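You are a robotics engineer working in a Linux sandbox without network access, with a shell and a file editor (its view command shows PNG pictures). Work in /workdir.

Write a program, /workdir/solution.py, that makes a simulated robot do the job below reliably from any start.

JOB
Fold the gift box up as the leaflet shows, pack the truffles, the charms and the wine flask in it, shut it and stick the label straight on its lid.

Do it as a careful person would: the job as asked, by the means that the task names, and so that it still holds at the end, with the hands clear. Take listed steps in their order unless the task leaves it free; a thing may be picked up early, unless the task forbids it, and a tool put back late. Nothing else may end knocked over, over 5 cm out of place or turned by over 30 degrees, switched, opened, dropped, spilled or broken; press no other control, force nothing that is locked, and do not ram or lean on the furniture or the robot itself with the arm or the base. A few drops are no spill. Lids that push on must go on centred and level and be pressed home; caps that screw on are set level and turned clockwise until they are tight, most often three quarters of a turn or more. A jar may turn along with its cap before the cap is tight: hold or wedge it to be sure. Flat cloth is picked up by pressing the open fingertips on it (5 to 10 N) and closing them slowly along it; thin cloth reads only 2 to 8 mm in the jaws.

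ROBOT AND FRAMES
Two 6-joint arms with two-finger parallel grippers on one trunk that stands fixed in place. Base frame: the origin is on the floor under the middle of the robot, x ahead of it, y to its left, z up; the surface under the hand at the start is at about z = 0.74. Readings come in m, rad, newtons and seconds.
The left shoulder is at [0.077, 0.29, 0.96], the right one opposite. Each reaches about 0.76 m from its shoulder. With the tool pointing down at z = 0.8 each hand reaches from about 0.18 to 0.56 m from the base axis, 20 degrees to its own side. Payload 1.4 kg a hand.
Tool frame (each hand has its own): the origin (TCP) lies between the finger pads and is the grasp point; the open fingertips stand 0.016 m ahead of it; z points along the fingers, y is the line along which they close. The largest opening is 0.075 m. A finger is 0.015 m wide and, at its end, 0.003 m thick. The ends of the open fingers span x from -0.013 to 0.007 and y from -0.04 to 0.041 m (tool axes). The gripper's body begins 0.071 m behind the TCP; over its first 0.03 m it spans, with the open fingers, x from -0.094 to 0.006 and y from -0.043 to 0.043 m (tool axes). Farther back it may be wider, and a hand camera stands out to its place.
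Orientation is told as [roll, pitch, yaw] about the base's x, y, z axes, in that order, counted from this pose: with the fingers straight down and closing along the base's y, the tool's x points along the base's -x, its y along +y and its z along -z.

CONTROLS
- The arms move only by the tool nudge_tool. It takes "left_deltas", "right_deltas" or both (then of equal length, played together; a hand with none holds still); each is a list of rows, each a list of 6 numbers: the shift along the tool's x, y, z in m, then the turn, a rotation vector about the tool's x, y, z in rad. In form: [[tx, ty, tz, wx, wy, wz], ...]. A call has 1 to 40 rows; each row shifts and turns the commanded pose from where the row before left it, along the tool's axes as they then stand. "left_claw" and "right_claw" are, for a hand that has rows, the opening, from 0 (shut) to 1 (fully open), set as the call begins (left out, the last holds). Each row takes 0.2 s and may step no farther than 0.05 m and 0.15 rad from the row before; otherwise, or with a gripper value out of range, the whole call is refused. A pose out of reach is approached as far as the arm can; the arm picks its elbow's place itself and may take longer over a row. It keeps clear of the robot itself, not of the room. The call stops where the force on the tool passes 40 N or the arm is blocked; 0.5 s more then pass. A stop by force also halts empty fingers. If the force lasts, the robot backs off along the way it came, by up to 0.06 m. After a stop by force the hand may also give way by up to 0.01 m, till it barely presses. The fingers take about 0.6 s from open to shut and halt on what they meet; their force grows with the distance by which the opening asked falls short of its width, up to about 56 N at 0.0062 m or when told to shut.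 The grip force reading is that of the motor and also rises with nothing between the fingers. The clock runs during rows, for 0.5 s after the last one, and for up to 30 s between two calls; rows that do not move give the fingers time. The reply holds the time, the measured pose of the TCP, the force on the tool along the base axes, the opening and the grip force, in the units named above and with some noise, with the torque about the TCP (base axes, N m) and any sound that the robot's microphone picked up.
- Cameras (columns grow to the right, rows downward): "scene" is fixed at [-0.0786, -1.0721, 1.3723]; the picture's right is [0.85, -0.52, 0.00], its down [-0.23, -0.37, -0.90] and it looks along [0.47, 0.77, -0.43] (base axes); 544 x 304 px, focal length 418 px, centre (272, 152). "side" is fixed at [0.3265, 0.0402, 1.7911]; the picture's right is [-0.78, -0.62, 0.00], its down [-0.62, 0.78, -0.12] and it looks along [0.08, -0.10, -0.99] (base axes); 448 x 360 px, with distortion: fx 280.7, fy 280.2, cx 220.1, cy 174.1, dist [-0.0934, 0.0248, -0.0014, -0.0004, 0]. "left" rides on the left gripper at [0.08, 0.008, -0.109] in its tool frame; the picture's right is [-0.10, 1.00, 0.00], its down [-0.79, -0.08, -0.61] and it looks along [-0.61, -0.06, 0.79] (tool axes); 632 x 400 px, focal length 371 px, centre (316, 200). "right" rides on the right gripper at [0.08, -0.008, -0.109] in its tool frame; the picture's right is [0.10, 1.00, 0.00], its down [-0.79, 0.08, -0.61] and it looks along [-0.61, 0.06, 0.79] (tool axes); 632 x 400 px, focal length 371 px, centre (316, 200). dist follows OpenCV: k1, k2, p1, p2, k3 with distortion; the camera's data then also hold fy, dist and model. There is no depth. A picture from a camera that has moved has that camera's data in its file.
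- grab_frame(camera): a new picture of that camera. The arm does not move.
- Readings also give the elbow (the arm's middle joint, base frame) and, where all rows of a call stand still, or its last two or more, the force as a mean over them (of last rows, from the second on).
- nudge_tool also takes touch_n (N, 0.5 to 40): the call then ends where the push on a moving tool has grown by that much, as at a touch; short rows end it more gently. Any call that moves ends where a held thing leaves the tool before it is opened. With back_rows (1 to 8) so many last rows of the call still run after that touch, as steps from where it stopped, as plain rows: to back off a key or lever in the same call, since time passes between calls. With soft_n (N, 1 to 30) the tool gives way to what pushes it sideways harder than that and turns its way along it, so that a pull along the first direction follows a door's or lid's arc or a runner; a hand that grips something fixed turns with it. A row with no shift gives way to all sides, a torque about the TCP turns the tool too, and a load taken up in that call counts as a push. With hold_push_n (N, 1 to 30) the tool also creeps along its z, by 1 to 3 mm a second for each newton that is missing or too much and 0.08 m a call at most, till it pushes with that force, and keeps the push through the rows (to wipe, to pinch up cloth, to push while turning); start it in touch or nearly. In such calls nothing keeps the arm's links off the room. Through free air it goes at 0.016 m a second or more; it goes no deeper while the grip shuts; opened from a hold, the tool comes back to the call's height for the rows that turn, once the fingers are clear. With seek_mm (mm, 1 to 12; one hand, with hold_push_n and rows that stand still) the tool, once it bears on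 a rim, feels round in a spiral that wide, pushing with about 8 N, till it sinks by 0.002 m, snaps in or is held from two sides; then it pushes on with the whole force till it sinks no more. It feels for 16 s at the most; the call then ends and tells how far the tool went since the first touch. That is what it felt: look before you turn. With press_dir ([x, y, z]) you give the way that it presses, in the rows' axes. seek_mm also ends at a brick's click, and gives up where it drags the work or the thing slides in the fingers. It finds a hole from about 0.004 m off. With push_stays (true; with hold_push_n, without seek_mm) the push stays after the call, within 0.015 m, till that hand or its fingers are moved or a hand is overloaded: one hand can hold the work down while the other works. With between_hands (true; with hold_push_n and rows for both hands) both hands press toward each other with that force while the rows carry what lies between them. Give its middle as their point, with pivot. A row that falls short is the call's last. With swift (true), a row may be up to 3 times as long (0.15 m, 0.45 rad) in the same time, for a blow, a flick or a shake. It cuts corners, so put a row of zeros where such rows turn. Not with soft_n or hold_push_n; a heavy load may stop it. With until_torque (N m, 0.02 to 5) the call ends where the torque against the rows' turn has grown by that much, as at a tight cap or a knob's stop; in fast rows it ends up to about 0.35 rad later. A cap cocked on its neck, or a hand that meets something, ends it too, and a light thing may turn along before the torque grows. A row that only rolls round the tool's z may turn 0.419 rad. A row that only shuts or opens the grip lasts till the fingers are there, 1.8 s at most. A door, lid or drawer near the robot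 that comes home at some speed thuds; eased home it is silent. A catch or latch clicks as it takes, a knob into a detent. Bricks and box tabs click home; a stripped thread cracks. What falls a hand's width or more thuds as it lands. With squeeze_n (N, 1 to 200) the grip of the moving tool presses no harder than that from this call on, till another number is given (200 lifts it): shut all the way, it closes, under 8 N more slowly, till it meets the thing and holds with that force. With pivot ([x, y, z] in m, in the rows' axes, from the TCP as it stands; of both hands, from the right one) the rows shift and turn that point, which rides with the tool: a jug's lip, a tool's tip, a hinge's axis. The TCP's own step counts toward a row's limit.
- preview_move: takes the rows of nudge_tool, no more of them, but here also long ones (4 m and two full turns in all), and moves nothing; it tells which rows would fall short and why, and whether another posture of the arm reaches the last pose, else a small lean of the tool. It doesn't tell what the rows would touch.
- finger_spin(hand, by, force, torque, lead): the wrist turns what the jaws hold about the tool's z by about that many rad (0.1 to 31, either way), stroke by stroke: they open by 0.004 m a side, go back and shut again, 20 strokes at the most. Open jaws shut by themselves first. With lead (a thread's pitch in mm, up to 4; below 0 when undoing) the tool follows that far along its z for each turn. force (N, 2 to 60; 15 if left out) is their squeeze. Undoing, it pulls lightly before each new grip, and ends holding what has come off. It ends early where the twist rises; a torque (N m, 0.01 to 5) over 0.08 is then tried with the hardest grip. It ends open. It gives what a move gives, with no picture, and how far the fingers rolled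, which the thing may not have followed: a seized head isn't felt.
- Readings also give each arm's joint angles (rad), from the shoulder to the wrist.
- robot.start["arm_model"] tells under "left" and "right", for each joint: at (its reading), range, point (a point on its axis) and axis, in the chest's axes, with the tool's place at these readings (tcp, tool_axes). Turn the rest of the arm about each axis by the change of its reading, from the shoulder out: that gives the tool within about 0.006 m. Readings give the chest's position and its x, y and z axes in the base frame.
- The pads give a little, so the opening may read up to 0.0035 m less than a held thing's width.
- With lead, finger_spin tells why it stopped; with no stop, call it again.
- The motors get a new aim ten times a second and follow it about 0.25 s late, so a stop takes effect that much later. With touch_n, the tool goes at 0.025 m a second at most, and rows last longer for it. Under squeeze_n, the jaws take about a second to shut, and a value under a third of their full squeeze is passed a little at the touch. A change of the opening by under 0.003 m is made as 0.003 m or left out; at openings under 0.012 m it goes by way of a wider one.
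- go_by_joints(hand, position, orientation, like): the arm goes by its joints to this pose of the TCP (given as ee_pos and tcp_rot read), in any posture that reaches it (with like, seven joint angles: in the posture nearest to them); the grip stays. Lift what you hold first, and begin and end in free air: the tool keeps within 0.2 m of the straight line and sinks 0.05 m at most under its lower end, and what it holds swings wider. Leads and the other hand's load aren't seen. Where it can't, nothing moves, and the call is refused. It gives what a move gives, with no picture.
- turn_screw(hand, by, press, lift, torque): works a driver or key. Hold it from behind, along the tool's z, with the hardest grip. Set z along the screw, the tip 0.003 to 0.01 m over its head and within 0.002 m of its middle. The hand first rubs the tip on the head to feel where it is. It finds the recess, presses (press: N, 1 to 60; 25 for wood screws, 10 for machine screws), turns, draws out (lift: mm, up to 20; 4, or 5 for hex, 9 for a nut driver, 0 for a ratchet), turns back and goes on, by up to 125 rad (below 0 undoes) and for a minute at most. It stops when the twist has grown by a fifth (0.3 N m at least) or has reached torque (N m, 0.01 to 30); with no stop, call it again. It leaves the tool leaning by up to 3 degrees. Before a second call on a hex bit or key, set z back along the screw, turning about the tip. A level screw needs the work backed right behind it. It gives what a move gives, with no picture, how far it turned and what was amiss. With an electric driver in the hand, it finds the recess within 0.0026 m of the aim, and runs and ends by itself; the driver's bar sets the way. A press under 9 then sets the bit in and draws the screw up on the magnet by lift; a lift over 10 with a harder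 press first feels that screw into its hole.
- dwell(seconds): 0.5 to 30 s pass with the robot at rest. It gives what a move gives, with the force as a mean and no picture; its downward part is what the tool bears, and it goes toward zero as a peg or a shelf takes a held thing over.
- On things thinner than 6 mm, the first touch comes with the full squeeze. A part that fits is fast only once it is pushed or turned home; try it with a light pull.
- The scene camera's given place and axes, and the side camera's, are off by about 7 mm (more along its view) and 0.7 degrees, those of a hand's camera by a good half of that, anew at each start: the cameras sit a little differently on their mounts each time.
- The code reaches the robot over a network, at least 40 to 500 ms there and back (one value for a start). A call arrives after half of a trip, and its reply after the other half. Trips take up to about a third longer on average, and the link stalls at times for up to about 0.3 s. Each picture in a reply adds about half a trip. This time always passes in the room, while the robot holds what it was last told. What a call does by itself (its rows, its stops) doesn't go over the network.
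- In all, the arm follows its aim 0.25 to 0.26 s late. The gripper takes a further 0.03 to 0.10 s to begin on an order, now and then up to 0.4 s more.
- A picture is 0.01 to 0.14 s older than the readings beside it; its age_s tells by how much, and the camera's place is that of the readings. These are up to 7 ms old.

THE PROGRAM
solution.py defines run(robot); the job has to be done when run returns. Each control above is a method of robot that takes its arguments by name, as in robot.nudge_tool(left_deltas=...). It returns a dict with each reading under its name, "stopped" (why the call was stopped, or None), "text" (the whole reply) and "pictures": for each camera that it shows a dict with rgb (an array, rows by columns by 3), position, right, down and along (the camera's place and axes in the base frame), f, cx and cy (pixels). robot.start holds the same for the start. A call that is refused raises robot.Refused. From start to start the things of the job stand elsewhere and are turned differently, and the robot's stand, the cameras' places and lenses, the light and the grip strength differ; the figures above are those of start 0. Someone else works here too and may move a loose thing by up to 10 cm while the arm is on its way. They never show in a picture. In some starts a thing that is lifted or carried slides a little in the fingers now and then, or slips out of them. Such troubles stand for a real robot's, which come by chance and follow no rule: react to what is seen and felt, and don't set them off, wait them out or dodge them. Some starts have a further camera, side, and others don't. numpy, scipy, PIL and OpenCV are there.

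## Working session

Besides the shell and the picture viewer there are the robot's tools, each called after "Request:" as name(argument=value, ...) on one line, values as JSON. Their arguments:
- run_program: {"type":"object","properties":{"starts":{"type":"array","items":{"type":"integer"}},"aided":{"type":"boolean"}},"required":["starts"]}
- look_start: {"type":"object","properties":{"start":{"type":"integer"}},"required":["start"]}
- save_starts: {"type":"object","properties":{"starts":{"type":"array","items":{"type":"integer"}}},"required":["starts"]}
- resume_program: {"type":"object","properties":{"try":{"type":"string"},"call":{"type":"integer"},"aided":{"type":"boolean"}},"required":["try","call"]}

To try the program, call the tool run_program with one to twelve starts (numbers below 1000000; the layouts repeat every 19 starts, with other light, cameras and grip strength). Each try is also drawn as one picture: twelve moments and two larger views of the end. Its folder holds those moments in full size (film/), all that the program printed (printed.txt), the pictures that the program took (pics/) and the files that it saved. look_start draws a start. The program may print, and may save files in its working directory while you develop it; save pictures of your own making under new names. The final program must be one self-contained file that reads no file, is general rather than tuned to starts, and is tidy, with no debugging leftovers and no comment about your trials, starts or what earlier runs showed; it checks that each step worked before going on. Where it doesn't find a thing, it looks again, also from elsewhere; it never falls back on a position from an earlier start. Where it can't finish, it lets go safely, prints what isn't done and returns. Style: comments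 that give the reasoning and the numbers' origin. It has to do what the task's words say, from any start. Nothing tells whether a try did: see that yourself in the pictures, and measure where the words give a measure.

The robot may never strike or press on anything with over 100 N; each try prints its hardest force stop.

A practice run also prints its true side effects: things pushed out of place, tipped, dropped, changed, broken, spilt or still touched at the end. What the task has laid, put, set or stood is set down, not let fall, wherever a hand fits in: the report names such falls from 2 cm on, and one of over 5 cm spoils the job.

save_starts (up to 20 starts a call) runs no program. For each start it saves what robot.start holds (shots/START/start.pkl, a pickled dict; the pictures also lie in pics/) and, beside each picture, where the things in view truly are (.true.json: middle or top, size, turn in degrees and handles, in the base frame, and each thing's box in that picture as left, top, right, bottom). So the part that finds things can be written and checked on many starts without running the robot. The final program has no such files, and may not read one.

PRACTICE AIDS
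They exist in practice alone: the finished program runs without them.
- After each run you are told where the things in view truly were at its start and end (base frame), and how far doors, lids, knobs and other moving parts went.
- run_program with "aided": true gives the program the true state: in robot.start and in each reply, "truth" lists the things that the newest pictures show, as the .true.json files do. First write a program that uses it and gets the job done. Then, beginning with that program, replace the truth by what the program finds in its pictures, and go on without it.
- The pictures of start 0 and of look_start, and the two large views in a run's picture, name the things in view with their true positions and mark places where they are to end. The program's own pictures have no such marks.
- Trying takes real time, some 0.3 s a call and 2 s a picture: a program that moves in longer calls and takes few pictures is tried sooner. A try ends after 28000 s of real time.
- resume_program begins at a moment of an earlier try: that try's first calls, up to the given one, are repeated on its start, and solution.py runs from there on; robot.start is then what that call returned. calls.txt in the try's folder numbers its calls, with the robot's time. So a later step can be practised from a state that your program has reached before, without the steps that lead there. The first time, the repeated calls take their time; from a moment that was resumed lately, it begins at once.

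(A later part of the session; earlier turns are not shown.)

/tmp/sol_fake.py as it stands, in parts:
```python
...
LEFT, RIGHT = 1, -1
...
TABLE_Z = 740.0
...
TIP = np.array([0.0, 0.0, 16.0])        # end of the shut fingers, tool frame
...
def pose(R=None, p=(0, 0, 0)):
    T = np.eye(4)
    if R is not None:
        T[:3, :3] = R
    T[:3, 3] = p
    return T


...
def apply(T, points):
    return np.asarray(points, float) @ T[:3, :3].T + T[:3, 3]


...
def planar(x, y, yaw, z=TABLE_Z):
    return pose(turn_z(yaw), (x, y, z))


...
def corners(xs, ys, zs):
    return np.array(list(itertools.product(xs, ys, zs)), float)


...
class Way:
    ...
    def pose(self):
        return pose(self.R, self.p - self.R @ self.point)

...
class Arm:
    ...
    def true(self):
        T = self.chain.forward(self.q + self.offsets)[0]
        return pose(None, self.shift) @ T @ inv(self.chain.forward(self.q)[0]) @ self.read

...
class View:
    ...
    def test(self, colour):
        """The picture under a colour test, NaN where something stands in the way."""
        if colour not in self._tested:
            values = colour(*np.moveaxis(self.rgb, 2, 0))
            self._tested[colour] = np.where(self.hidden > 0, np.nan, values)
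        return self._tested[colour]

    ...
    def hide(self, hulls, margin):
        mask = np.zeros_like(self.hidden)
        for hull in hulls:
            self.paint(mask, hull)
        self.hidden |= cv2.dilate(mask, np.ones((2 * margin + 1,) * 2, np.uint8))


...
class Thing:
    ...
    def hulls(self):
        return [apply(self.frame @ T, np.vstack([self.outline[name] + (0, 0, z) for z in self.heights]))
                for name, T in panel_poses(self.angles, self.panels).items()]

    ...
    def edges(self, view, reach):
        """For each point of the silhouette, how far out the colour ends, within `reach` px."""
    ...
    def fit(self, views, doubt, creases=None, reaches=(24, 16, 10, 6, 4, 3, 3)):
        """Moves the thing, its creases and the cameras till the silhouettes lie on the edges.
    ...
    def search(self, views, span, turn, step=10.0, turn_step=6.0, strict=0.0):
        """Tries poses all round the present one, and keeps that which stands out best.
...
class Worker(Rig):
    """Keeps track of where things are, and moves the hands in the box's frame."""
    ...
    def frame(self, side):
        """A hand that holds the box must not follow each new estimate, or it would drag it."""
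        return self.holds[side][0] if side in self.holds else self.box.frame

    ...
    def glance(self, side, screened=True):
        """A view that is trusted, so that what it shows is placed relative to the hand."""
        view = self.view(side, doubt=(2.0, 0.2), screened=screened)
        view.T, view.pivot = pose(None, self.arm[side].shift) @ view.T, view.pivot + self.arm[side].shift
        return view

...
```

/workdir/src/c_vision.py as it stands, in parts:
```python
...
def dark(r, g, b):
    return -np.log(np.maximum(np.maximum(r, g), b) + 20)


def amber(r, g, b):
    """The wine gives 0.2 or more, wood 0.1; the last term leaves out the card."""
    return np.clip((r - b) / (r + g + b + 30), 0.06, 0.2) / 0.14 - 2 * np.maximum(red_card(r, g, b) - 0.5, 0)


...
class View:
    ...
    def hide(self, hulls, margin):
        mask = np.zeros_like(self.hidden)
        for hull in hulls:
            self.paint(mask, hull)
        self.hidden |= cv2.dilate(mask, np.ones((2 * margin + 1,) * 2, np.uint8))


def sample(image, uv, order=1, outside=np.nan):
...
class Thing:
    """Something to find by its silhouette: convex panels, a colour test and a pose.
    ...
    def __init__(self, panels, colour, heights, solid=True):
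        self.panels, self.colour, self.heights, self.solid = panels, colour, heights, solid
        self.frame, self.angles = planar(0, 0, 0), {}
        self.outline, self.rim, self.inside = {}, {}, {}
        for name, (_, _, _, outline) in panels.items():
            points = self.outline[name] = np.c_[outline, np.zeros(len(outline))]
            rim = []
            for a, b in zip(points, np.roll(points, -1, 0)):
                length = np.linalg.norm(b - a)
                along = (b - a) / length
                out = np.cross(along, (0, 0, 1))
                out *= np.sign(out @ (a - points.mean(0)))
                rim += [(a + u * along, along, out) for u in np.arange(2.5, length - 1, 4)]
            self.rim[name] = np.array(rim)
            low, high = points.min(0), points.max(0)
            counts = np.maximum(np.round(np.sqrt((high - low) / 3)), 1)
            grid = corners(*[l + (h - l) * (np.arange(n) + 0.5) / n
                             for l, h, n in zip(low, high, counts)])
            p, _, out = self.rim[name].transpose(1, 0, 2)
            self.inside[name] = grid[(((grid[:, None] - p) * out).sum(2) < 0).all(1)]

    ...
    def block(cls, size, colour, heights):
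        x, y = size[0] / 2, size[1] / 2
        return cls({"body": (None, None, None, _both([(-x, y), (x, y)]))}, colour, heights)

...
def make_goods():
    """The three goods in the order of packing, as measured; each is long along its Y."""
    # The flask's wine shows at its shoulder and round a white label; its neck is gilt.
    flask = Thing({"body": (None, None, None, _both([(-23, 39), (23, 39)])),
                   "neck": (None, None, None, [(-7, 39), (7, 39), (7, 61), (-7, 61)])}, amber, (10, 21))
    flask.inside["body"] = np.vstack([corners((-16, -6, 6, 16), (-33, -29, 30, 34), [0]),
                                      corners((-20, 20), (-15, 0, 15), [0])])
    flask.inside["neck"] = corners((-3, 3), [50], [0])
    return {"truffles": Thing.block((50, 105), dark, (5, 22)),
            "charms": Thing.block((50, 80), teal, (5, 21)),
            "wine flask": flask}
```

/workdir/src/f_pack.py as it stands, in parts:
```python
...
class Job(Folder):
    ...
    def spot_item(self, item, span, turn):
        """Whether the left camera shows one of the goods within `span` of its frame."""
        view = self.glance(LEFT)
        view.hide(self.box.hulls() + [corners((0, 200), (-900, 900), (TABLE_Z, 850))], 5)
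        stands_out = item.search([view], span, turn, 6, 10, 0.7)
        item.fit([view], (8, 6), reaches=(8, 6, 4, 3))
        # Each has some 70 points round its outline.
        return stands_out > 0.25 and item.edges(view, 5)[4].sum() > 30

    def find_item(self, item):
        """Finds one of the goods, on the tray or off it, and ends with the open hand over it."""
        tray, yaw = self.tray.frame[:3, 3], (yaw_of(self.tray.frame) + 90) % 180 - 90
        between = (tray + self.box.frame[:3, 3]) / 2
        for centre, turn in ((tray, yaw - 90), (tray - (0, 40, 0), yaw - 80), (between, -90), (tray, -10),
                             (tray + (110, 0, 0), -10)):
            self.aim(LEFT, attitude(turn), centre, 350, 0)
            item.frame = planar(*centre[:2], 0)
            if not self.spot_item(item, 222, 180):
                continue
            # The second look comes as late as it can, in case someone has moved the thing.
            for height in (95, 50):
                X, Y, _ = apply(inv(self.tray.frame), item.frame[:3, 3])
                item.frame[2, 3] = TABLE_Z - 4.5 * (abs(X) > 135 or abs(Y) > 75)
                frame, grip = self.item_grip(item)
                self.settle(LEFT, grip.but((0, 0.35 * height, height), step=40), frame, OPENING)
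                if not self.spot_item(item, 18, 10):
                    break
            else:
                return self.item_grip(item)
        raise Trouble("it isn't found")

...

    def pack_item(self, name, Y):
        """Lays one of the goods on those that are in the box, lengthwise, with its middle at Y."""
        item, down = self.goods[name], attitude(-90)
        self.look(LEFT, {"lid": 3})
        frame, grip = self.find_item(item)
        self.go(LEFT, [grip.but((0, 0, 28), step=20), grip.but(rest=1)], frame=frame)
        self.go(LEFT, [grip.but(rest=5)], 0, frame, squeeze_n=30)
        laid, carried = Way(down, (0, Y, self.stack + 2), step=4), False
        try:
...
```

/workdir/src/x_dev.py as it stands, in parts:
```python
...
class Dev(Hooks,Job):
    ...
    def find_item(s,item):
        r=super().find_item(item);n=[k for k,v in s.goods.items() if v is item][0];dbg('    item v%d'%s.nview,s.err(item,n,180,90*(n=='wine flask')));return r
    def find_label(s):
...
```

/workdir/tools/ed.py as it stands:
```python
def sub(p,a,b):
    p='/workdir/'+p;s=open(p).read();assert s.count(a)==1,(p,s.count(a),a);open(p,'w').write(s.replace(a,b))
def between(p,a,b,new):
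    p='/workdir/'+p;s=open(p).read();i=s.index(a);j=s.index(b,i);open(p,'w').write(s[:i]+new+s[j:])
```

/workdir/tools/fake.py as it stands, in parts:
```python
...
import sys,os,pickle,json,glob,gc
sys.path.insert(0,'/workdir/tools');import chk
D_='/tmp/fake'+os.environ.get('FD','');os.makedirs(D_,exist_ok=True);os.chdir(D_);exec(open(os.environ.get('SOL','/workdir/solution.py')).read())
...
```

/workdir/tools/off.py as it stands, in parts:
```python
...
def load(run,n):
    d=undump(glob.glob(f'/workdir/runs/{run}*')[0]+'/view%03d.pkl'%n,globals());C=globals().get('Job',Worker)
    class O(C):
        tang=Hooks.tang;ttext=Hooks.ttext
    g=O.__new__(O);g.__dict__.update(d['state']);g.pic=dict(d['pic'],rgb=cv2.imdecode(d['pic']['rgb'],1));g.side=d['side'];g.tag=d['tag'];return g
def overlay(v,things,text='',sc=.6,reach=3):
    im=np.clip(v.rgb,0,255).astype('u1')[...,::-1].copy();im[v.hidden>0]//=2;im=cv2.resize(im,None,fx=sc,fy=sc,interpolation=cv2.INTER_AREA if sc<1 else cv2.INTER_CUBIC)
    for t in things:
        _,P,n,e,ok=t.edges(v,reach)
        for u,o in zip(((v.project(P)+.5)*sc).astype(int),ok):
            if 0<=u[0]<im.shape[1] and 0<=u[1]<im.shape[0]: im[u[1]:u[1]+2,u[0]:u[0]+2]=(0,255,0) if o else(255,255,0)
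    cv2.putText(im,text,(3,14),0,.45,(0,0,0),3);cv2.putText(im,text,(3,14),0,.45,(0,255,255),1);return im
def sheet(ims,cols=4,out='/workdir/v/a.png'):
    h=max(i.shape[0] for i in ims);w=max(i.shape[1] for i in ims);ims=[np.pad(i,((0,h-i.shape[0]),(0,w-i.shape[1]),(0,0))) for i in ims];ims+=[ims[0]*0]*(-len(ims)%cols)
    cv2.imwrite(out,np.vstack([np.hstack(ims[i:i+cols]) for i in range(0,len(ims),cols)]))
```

View /workdir/v/a.png

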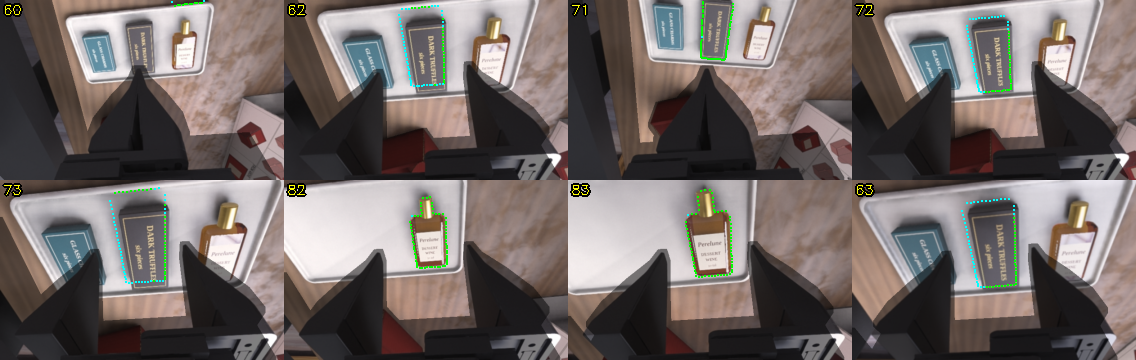

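```bash
cd /workdir && PYTHONPATH=tools python3 - <<'E'
from ed import *
between('src/f_pack.py','        view = self.glance(LEFT)\n        view.hide(self.box','    def find_item','''        view = self.glance(LEFT)
        beyond = self.tray.frame[1, 3] + 160
        view.hide(self.box.hulls() + [corners((0, 200), (-900, 900), (TABLE_Z, 850)),
                                      corners((0, 900), (beyond, 900), [TABLE_Z])], 5)
        item.search([view], span, turn, 6, 10, 0.7)
        stands_out = item.search([view], 15, 6, 3, 3)
        # Each has some 70 points round its outline.
        return (item.fit([view], (8, 6), reaches=(10, 8, 6, 4, 3)) > 0.65 and stands_out > 0.3
                and item.edges(view, 4)[4].sum() > 30)

''')
E
cat > tools/items.py <<'E'
import sys;sys.path.insert(0,'/workdir/tools')
from off import *
ims=[]
for run in sys.argv[1:]:
  for f in sorted(glob.glob(f'/workdir/runs/{run}*/view*.pkl')):
    n=int(f[-7:-4]);g=load(run,n)
    if g.tag!='pack_item' or g.side!=LEFT or not hasattr(g,'goods'): continue
    A=g.arm[1];z=apply(A.true(),TIP)[2]-TABLE_Z
    if abs(z-145)<4 and A.width>70: continue
    name=list(g.goods)[int(g.stack>10)+int(g.stack>30)];it=g.goods[name];far=A.width<20;V=[]
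    def view(side,picture=None,doubt=None,screened=True): V.append(Worker.view(g,side,g.pic,doubt));return V[-1]
    g.view=view;S=[];s0=it.search;f0=it.fit
    it.search=lambda *a,**k:(S.append(s0(*a,**k)),S[-1])[1];it.fit=lambda *a,**k:(S.append(f0(*a,**k)),S[-1])[1]
    ok=g.spot_item(it,*((222,180) if far else (18,10)));t=g.truth[name]
    c=apply(it.frame,(0,11*(name=='wine flask'),0))[:2]-1e3*np.array(t['centre'][:2])
    print(run[:3],n,name[:4],'FC'[not far],int(ok),np.round(S,2).tolist(),it.edges(V[0],4)[4].sum(),c.round())
    ims.append(overlay(V[0],[it],'%s %d %d'%(run[:3],n,ok),.3))
sheet(ims,6)
E
ls runs | tail -16 | tr '\n' ' '; python3 tools/items.py 095 097_start21 101
```

```text
091_start7 092_start7 093_start7 094_start7 095_start7 096_start7 097_start20 097_start21 097_start22 097_start25 097_start28 097_start30 098_start20 099_start20 100_start20 101_start20 095 56 truf C 0 [0.0, 0.0, 0.0] 0 [-421.0 -385.0]
095 57 truf C 1 [0.63, 0.54, 0.79] 61 [-6.0 12.0]
095 58 truf C 1 [0.59, 0.66, 0.9] 64 [-6.0  5.0]
095 61 char C 0 [0.0, 0.0, 0.0] 0 [-503.0 -361.0]
095 62 char C 1 [0.73, 0.77, 1.0] 64 [-8.0  6.0]
095 63 char C 0 [0.01, 0.03, 0.0] 0 [87.0  5.0]
095 64 char C 0 [0.09, 0.18, 0.31] 5 [10.0  0.0]
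095 65 char C 1 [0.6, 0.66, 0.98] 49 [-13.0   5.0]
095 66 char C 1 [0.82, 0.86, 1.0] 64 [-8.0  4.0]
095 67 char C 1 [0.81, 0.91, 1.0] 64 [-8.0  5.0]
095 70 wine C 0 [0.0, 0.0, 0.0] 0 [-337.0 -398.0]
095 71 wine C 0 [0.0, 0.0, 0.0] 0 [-48.0  20.0]
095 72 wine C 0 [0.02, 0.05, 0.0] 0 [ -86.0 -107.0]
095 73 wine C 0 [0.62, 0.7, 0.55] 37 [ 2.0 43.0]
095 74 wine C 0 [0.44, 0.52, 0.61] 35 [-4.0 47.0]
095 75 wine C 0 [0.0, 0.0, 0.0] 0 [-13.0   6.0]
095 77 wine C 0 [0.35, 0.45, 0.22] 15 [16.0 36.0]
095 78 wine C 0 [0.0, 0.0, 0.0] 0 [-48.0  20.0]
095 79 wine C 0 [-0.01, 0.15, 0.09] 6 [-37.0 -46.0]
095 80 wine C 1 [0.53, 0.68, 0.72] 38 [-1.0 44.0]
095 81 wine C 0 [0.49, 0.55, 0.61] 34 [-4.0 48.0]
095 82 wine C 0 [0.0, 0.0, 0.0] 0 [-18.0  32.0]
095 84 wine C 0 [0.4, 0.53, 0.23] 11 [18.0 51.0]
095 85 wine C 0 [0.0, 0.0, 0.0] 0 [-48.0  20.0]
095 86 wine C 0 [0.09, 0.12, 0.57] 15 [ -31.0 -289.0]
095 87 wine C 1 [0.54, 0.68, 0.67] 47 [ 0.0 40.0]
095 88 wine C 0 [0.51, 0.54, 0.64] 37 [-4.0 46.0]
095 89 wine C 0 [0.0, 0.0, 0.0] 0 [-13.0   6.0]
095 91 wine C 0 [0.36, 0.44, 0.17] 12 [14.0 31.0]
095 92 wine C 0 [0.0, 0.0, 0.0] 0 [-48.0  20.0]
095 93 wine C 0 [0.02, 0.03, 0.0] 0 [-99.0 -56.0]
095 94 wine C 0 [0.34, 0.44, 0.48] 12 [-13.0  58.0]
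095 95 wine C 0 [0.5, 0.53, 0.64] 39 [-5.0 47.0]
097 58 truf F 0 [0.43, 0.52, 0.93] 26 [ 52.0 119.0]
097 59 truf F 0 [0.32, 0.58, 0.28] 14 [-236.0 -110.0]
097 60 truf F 0 [0.56, 0.68, 0.67] 28 [-244.0 -206.0]
097 61 truf F 1 [0.4, 0.48, 0.85] 61 [-2.0  6.0]
097 62 truf C 1 [0.42, 0.45, 0.82] 62 [-2.0 10.0]
097 63 truf C 1 [0.41, 0.49, 0.71] 54 [-4.0 18.0]
097 66 char F 1 [0.67, 0.87, 1.0] 64 [-2.0  4.0]
097 67 char C 1 [0.82, 0.82, 1.0] 64 [-2.0  3.0]
097 68 char C 1 [0.84, 0.83, 1.0] 64 [-2.0  2.0]
097 71 wine F 0 [0.34, 0.4, 0.26] 11 [-11.0  75.0]
097 72 wine F 1 [0.42, 0.54, 0.66] 45 [-0.0  6.0]
097 73 wine C 1 [0.75, 0.73, 0.97] 65 [-1.0  1.0]
097 74 wine C 1 [0.66, 0.75, 0.99] 67 [-1.0  0.0]
101 60 truf F 0 [0.44, 0.47, 0.92] 12 [ 67.0 143.0]
101 61 truf F 1 [0.29, 0.31, 0.97] 61 [-4.0  9.0]
101 62 truf C 1 [0.43, 0.46, 0.8] 62 [-3.0  8.0]
101 63 truf F 0 [0.26, 0.37, 0.0] 0 [ -42.0 -168.0]
101 64 truf F 0 [0.37, 0.44, 0.33] 26 [-26.0   7.0]
101 65 truf C 1 [0.45, 0.44, 0.71] 54 [-4.0 18.0]
101 66 truf C 0 [0.38, 0.41, 0.4] 28 [-6.0 37.0]
101 67 truf F 0 [0.37, 0.38, 0.0] 1 [ -46.0 -138.0]
101 70 truf F 0 [0.41, 0.51, 0.9] 27 [ 46.0 114.0]
101 71 truf F 1 [0.27, 0.32, 0.98] 63 [-3.0  4.0]
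101 72 truf C 1 [0.45, 0.45, 0.79] 61 [-3.0  8.0]
101 73 truf C 1 [0.37, 0.49, 0.7] 54 [-5.0 16.0]
101 76 char F 1 [0.74, 0.89, 1.0] 64 [-4.0  2.0]
101 77 char C 1 [0.85, 0.79, 1.0] 64 [-3.0  1.0]
101 78 char C 1 [0.81, 0.86, 1.0] 64 [-3.0  1.0]
101 81 wine F 1 [0.41, 0.58, 0.85] 57 [-4.0 -1.0]
101 82 wine C 1 [0.76, 0.8, 0.99] 66 [-2.0 -2.0]
101 83 wine C 1 [0.89, 0.89, 0.99] 67 [-2.0 -3.0]
```

```bash
cd /workdir && PYTHONPATH=tools python3 - <<'E'
from ed import *
between('src/f_pack.py','        item.search([view], span, turn, 6, 10, 0.7)','    def find_item','''        start = item.frame
        for _ in range(4 if span > 100 else 1):
            item.frame = start
            item.search([view], span, turn, 6, 10, 0.7)
            stands_out = item.search([view], 12, 6, 3, 3)
            on_edge = item.fit([view], (8, 6), reaches=(24, 16, 10, 6, 4, 3))
            # Each has some 70 points round its outline.
            if stands_out > 0.3 and on_edge > 0.7 and item.edges(view, 4)[4].sum() > 36:
                return True
            view.hide(item.hulls(), 0)      # that was something else of the same colour
        return False

''')
sub('src/c_vision.py','''(2 * margin + 1,) * 2, np.uint8))
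''','''(2 * margin + 1,) * 2, np.uint8))
        self._tested = {}
''')
sub('src/c_vision.py','''    return -np.log(np.maximum(np.maximum(r, g), b) + 20)
''','''    """The truffles' lid is half as bright as the tray at most; its shaded sides count little more."""
    value = np.maximum(np.maximum(r, g), b) + 20
    depth = np.log(np.percentile(value, 97) / value)
    return np.minimum(1.3 * depth, 0.75 + 0.2 * depth)
''')
E
sed -i 's/^print_all.*//' tools/items.py; python3 tools/items.py 096 097_start21 101
```

```text
096 56 truf F 0 [0.56, 0.55, 0.66, 0.34, 0.38, 0.93, 0.29, 0.33, 0.74, 0.25, 0.35, 0.53] 13 [-90.0  28.0]
096 57 truf C 1 [0.65, 0.58, 0.89] 69 [-8.0  9.0]
096 58 truf F 0 [0.25, 0.33, 0.0, 0.09, 0.1, 0.0, 0.08, 0.14, 0.0, 0.09, 0.13, 0.0] 0 [ -70.0 -207.0]
096 59 truf F 1 [0.5, 0.58, 0.71] 51 [-12.0   6.0]
096 60 truf C 1 [0.63, 0.59, 0.84] 65 [-8.0 10.0]
096 61 truf F 0 [0.3, 0.41, 1.0, 0.24, 0.32, 0.53, 0.26, 0.29, 0.02, 0.17, 0.19, 0.0] 0 [ -82.0 -238.0]
096 64 truf F 1 [0.54, 0.58, 0.74] 50 [-11.0  13.0]
096 65 truf C 1 [0.6, 0.56, 0.86] 65 [-12.0  -4.0]
096 66 truf C 1 [0.5, 0.59, 0.8] 62 [-6.0  7.0]
096 69 char F 1 [0.61, 0.78, 0.98] 63 [-13.0   7.0]
096 70 char C 1 [0.8, 0.77, 0.98] 63 [-8.0  6.0]
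096 71 char C 0 [0.01, 0.05, 0.0] 0 [ 64.0 -37.0]
096 72 char F 0 [0.04, 0.04, 0.0, 0.02, 0.02, 0.0, 0.0, 0.0, 0.0, 0.0, 0.0, 0.0] 0 [-269.0 -404.0]
096 73 char F 1 [0.73, 0.74, 1.0] 54 [-10.0   6.0]
096 74 char C 1 [0.79, 0.78, 1.0] 64 [-10.0   5.0]
096 75 char C 1 [0.77, 0.82, 1.0] 64 [-9.0  4.0]
096 76 char F 0 [0.52, 0.5, 1.0, 0.05, 0.06, 0.0, 0.06, 0.06, 0.05, 0.05, 0.05, 0.0] 0 [-21.0   2.0]
096 79 char F 1 [0.7, 0.8, 0.98] 53 [-11.0   7.0]
096 80 char C 1 [0.77, 0.77, 1.0] 64 [-9.0  5.0]
096 81 char C 1 [0.81, 0.8, 1.0] 64 [-10.0   4.0]
096 84 wine F 1 [0.62, 0.8, 0.84] 59 [-9.0  6.0]
096 85 wine C 1 [0.91, 0.91, 0.91] 65 [-8.0  7.0]
096 86 wine C 1 [0.75, 0.77, 0.9] 62 [-8.0  7.0]
097 58 truf F 1 [0.47, 0.48, 0.94] 63 [-2.0 10.0]
097 59 truf F 1 [0.36, 0.4, 0.93] 71 [-1.0 -3.0]
097 60 truf F 0 [0.33, 0.47, 0.6, 0.24, 0.24, 0.56, 0.24, 0.35, 0.13, 0.16, 0.19, 0.0] 1 [-289.0 -242.0]
097 61 truf F 1 [0.42, 0.52, 0.88] 59 [-3.0  6.0]
097 62 truf C 0 [0.44, 0.5, 0.7] 2 [-4.0 21.0]
097 63 truf C 1 [0.34, 0.51, 0.75] 57 [-4.0 19.0]
097 66 char F 1 [0.67, 0.87, 1.0] 64 [-2.0  4.0]
097 67 char C 1 [0.82, 0.82, 1.0] 64 [-2.0  3.0]
097 68 char C 1 [0.84, 0.83, 1.0] 64 [-2.0  2.0]
097 71 wine F 0 [0.34, 0.4, 0.26, 0.22, 0.23, 0.16, 0.2, 0.2, 0.17, 0.14, 0.15, 0.09] 0 [-6.0 26.0]
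097 72 wine F 0 [0.42, 0.54, 0.66, 0.1, 0.16, 0.0, 0.1, 0.14, 0.0, 0.08, 0.08, 0.0] 0 [-19.0  75.0]
097 73 wine C 1 [0.75, 0.73, 0.97] 65 [-1.0  1.0]
097 74 wine C 1 [0.66, 0.75, 0.99] 67 [-1.0  0.0]
101 60 truf F 1 [0.41, 0.43, 0.95] 62 [-4.0  7.0]
101 61 truf F 1 [0.37, 0.38, 0.98] 63 [-3.0  4.0]
101 62 truf C 1 [0.43, 0.48, 0.8] 61 [-3.0  8.0]
101 63 truf F 0 [0.23, 0.3, 0.56, 0.22, 0.34, 0.0, 0.22, 0.3, 0.6, 0.19, 0.19, 0.0] 2 [ 24.0 -24.0]
101 64 truf F 0 [0.35, 0.47, 0.43, 0.28, 0.3, 0.2, 0.25, 0.38, 0.68, 0.23, 0.31, 0.68] 1 [ -3.0 -10.0]
101 65 truf C 1 [0.45, 0.45, 0.72] 55 [-4.0 18.0]
101 66 truf C 0 [0.3, 0.4, 0.59] 1 [-7.0 37.0]
101 67 truf F 0 [0.3, 0.3, 0.9, 0.28, 0.28, 0.0, 0.26, 0.31, 0.86, 0.2, 0.27, 0.2] 8 [79.0 20.0]
101 70 truf F 1 [0.38, 0.46, 0.79] 54 [-6.0 18.0]
101 71 truf F 1 [0.35, 0.39, 0.98] 63 [-3.0  4.0]
101 72 truf C 0 [0.46, 0.48, 0.57] 15 [-7.0 18.0]
101 73 truf C 0 [0.32, 0.45, 0.58] 1 [-5.0 16.0]
101 76 char F 1 [0.74, 0.89, 1.0] 64 [-4.0  2.0]
101 77 char C 1 [0.85, 0.79, 1.0] 64 [-3.0  1.0]
101 78 char C 1 [0.81, 0.86, 0.78] 50 [-2.0 -4.0]
101 81 wine F 1 [0.41, 0.58, 0.85] 57 [-4.0 -1.0]
101 82 wine C 1 [0.76, 0.8, 0.99] 66 [-2.0 -2.0]
101 83 wine C 1 [0.89, 0.89, 0.99] 67 [-2.0 -3.0]
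```

```bash
cd /workdir && cat > /tmp/v.py <<'E'
import sys;sys.path.insert(0,'/workdir/tools')
from off import *
g=load('101',73);v=Worker.view(g,LEFT,g.pic,(2.0,0.2));v.T=pose(None,g.arm[1].shift)@v.T
it=g.goods['truffles'];t=g.truth['truffles'];it.frame=planar(t['centre'][0]*1e3-3,t['centre'][1]*1e3+1,7.5)
a=overlay(v,[it],'true',1)[:290,180:460]
d=v.test(dark);b=cv2.cvtColor(np.clip(np.nan_to_num(d)*220,0,255).astype('u1'),cv2.COLOR_GRAY2BGR)[:290,180:460]
sheet([a,b],2);print(t, np.round(d[20:260:8,315],1))
E
python3 /tmp/v.py
```

```text
{'name': 'truffles', 'centre': [0.369, 0.286, 0.753], 'size': [0.105, 0.05, 0.017], 'yaw': -81.0, 'tilt': 0, 'foot_top_z': [0.745, 0.762], 'seen': None} [0.3 0.7 0.8 0.9 1.0 1.0 1.0 0.9 0.9 0.9 0.9 0.9 0.9 0.9 0.9 0.9 0.9 0.9 0.9 0.9 0.9 0.9 0.3 0.9 0.9 0.9 0.9 0.9 0.9 0.4]
```

View /workdir/v/a.png

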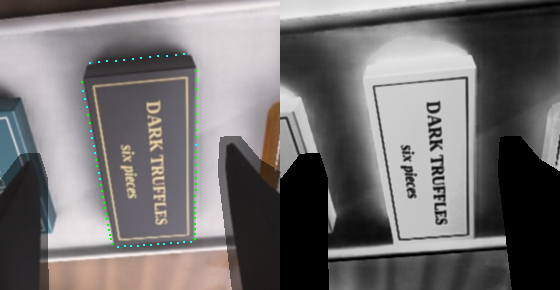

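```bash
cd /workdir && PYTHONPATH=tools python3 - <<'E'
from ed import *
between('src/f_pack.py','            stands_out = item.search([view], 12, 6, 3, 3)','            view.hide(item.hulls(), 0)','''            mark.frame = item.frame
            stands_out = mark.search([view], 24, 6, 2, 2)
            on_edge = mark.fit([view], (8, 6), reaches=(6, 4, 3))
            # Each has some 70 points round its outline.
            if stands_out > 0.25 and on_edge > 0.6 and mark.edges(view, 4)[4].sum() > 36:
                item.frame = mark.frame
                return True
''')
sub('src/f_pack.py','        start = item.frame\n','        start, mark = item.frame, item.mark or item\n')
sub('src/c_vision.py','''        self.frame, self.angles = planar(0, 0, 0), {}
''','''        self.frame, self.angles = planar(0, 0, 0), {}
        self.mark = None                # something on it that shows more sharply than its outline
''')
sub('src/c_vision.py','''def amber(''','''def gilt(r, g, b):
    """Thin lines that are brighter and yellower than their ground."""
    lines = cv2.morphologyEx(np.log(r + 20) - 0.5 * np.log(b + 20), cv2.MORPH_TOPHAT, np.ones((7, 7), np.uint8))
    return np.clip(cv2.dilate(lines, np.ones((3, 3), np.uint8)) / 0.25, 0, 1)


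def amber(''')
sub('src/c_vision.py','''    return {"truffles": Thing.block((50, 105), dark, (5, 22)),''','''    # Shadows are as dark as the truffles' box, but a gilt line runs round its lid.
    truffles = Thing.block((50, 105), dark, (5, 22))
    truffles.mark = Thing.block((45.5, 100), gilt, (22, 22))
    truffles.mark.inside["body"] = truffles.mark.rim["body"][:, 0] - 1.2 * truffles.mark.rim["body"][:, 2]
    return {"truffles": truffles,''')
sub('tools/items.py',"it=g.goods[name];far","fr=g.goods[name].frame;g.goods=make_goods();it=g.goods[name];it.frame=fr;far")
sub('tools/items.py',"S=[];s0=it.search;f0=it.fit\n    it.search=lambda *a,**k:(S.append(s0(*a,**k)),S[-1])[1];it.fit=","S=[];m=it.mark or it;s0=m.search;f0=m.fit\n    m.search=lambda *a,**k:(S.append(s0(*a,**k)),S[-1])[1];m.fit=")
sub('tools/items.py',"it.edges(V[0],4)","m.edges(V[0],4)")
sub('tools/items.py',"overlay(V[0],[it]","overlay(V[0],[m]")
sub('tools/items.py',"    print(run[:3]","    if os.environ.get('I',name[0])==name[0]: print(run[:3]")
E
I=t python3 tools/items.py 096 097_start21 101
```

```text
096 56 truf F 1 [0.71, 0.97] 58 [-11.0   8.0]
096 57 truf C 1 [0.74, 1.0] 72 [-8.0  5.0]
096 58 truf F 0 [0.01, 0.0, 0.03, 0.0, 0.05, 0.0, 0.03, 0.0] 0 [ -91.0 -312.0]
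096 59 truf F 1 [0.57, 0.93] 65 [-11.0   6.0]
096 60 truf C 1 [0.72, 1.0] 72 [-9.0  6.0]
096 61 truf F 1 [0.59, 0.96, 0.38, 0.65] 47 [ 66.0 -28.0]
096 64 truf F 1 [0.71, 0.98] 59 [-11.0   9.0]
096 65 truf C 1 [0.71, 1.0] 72 [-8.0  5.0]
096 66 truf C 1 [0.67, 1.0] 72 [-7.0  4.0]
097 58 truf F 1 [0.71, 1.0] 60 [-1.0  5.0]
097 59 truf F 1 [0.68, 1.0] 61 [-2.0  6.0]
097 60 truf F 0 [0.03, 0.0, 0.03, 0.0, 0.02, 0.0, 0.02, 0.0] 0 [-266.0 -270.0]
097 61 truf F 1 [0.56, 1.0] 63 [-2.0  5.0]
097 62 truf C 1 [0.92, 1.0] 72 [-1.0  4.0]
097 63 truf C 1 [0.97, 1.0] 72 [-1.0  1.0]
101 60 truf F 1 [0.75, 0.97] 57 [-3.0  2.0]
101 61 truf F 1 [0.76, 1.0] 61 [-2.0  3.0]
101 62 truf C 1 [0.66, 1.0] 72 [-2.0  1.0]
101 63 truf F 0 [0.22, 0.29, 0.02, 0.0, 0.26, 0.0, 0.35, 1.0] 5 [-90.0  -3.0]
101 64 truf F 1 [0.61, 1.0] 62 [-2.0  3.0]
101 65 truf C 1 [0.78, 1.0] 72 [-2.0  1.0]
101 66 truf C 0 [0.47, 0.57] 24 [-10.0  36.0]
101 67 truf F 0 [0.46, 0.86, 0.03, 0.0, 0.28, 0.6, 0.17, 0.33] 0 [ -5.0 -19.0]
101 70 truf F 1 [0.76, 0.98] 58 [-3.0  3.0]
101 71 truf F 1 [0.71, 1.0] 63 [-2.0  3.0]
101 72 truf C 1 [0.71, 1.0] 72 [-3.0  1.0]
101 73 truf C 1 [0.8, 1.0] 72 [-2.0 -1.0]
```

```bash
cd /workdir && PYTHONPATH=tools python3 - <<'E'
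from ed import *
sub('src/f_pack.py','if stands_out > 0.25 and on_edge > 0.6 and','if stands_out * on_edge > 0.33 and')
E
ls runs/097_start21 | grep -v pkl; ls runs/097_start21/film; sed -n '275,295p' runs/097_start21/calls.txt | cut -c1-220
```

```text
calls.txt
dbg.txt
film
film.png
pics
printed.txt
solution.py
00_0s.png
01_53s.png
02_78s.png
03_130s.png
04_201s.png
05_281s.png
06_379s.png
07_444s.png
08_540s.png
09_618s.png
10_691s.png
11_770s.png
275 592.6 s nudge_tool
276 595.7 s nudge_tool
277 597.5 s nudge_tool
278 601.2 s nudge_tool
279 603.7 s nudge_tool
280 605.7 s nudge_tool
281 607.2 s nudge_tool
282 608.4 s nudge_tool
283 610.5 s nudge_tool
284 614.4 s nudge_tool
285 614.5 s grab_frame
286 614.8 s grab_frame
287 617.4 s nudge_tool
288 617.6 s grab_frame
289 617.8 s grab_frame
290 623.1 s nudge_tool
291 625.5 s nudge_tool
292 627.2 s nudge_tool
293 628.2 s nudge_tool
294 640.6 s nudge_tool
295 643.5 s nudge_tool
```

```bash
cd /workdir && cat > /tmp/v.py <<'E'
import sys;sys.path.insert(0,'/workdir/tools')
from off import *
ims=[]
for n in (70,74,75,76,77):
    g=load('097_start21',n);ims.append(cv2.resize(g.pic['rgb'][...,::-1],(380,230)));print(n,g.now,[(k,t['centre'],t['yaw'],t['tilt']) for k,t in g.truth.items() if k in('gift box','wine flask')])
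ims.append(cv2.resize(cv2.imread('/workdir/runs/097_start21/film/09_618s.png'),(380,230)))
sheet(ims,3)
E
python3 /tmp/v.py; sed -n '263,275p' runs/097_start21/calls.txt | tr '\n' ';'
```

```text
70 573.7 [('gift box', [0.359, 0.001, 0.741], -63.0, 0), ('wine flask', [0.556, 0.403, 0.755], 8.0, 0)]
74 590.5 [('gift box', [0.359, 0.001, 0.741], -63.0, 0), ('wine flask', [0.556, 0.403, 0.755], 8.0, 0)]
75 614.4 [('gift box', [0.431, -0.144, 0.741], -73.0, 0), ('wine flask', [0.359, 0.006, 0.75], 29.0, 0)]
76 614.4 [('gift box', [0.431, -0.144, 0.741], -73.0, 0), ('wine flask', [0.359, 0.006, 0.75], 29.0, 0)]
77 617.4 [('gift box', [0.431, -0.144, 0.741], -73.0, 0), ('wine flask', [0.359, 0.006, 0.75], 29.0, 0)]
263 571.0 s nudge_tool;264 573.7 s nudge_tool;265 573.8 s grab_frame;266 574.0 s grab_frame;267 578.5 s nudge_tool;268 578.6 s grab_frame;269 582.8 s nudge_tool;270 583.0 s grab_frame;271 587.6 s nudge_tool;272 587.8 s grab_frame;273 590.5 s nudge_tool;274 590.7 s grab_frame;275 592.6 s nudge_tool;
```

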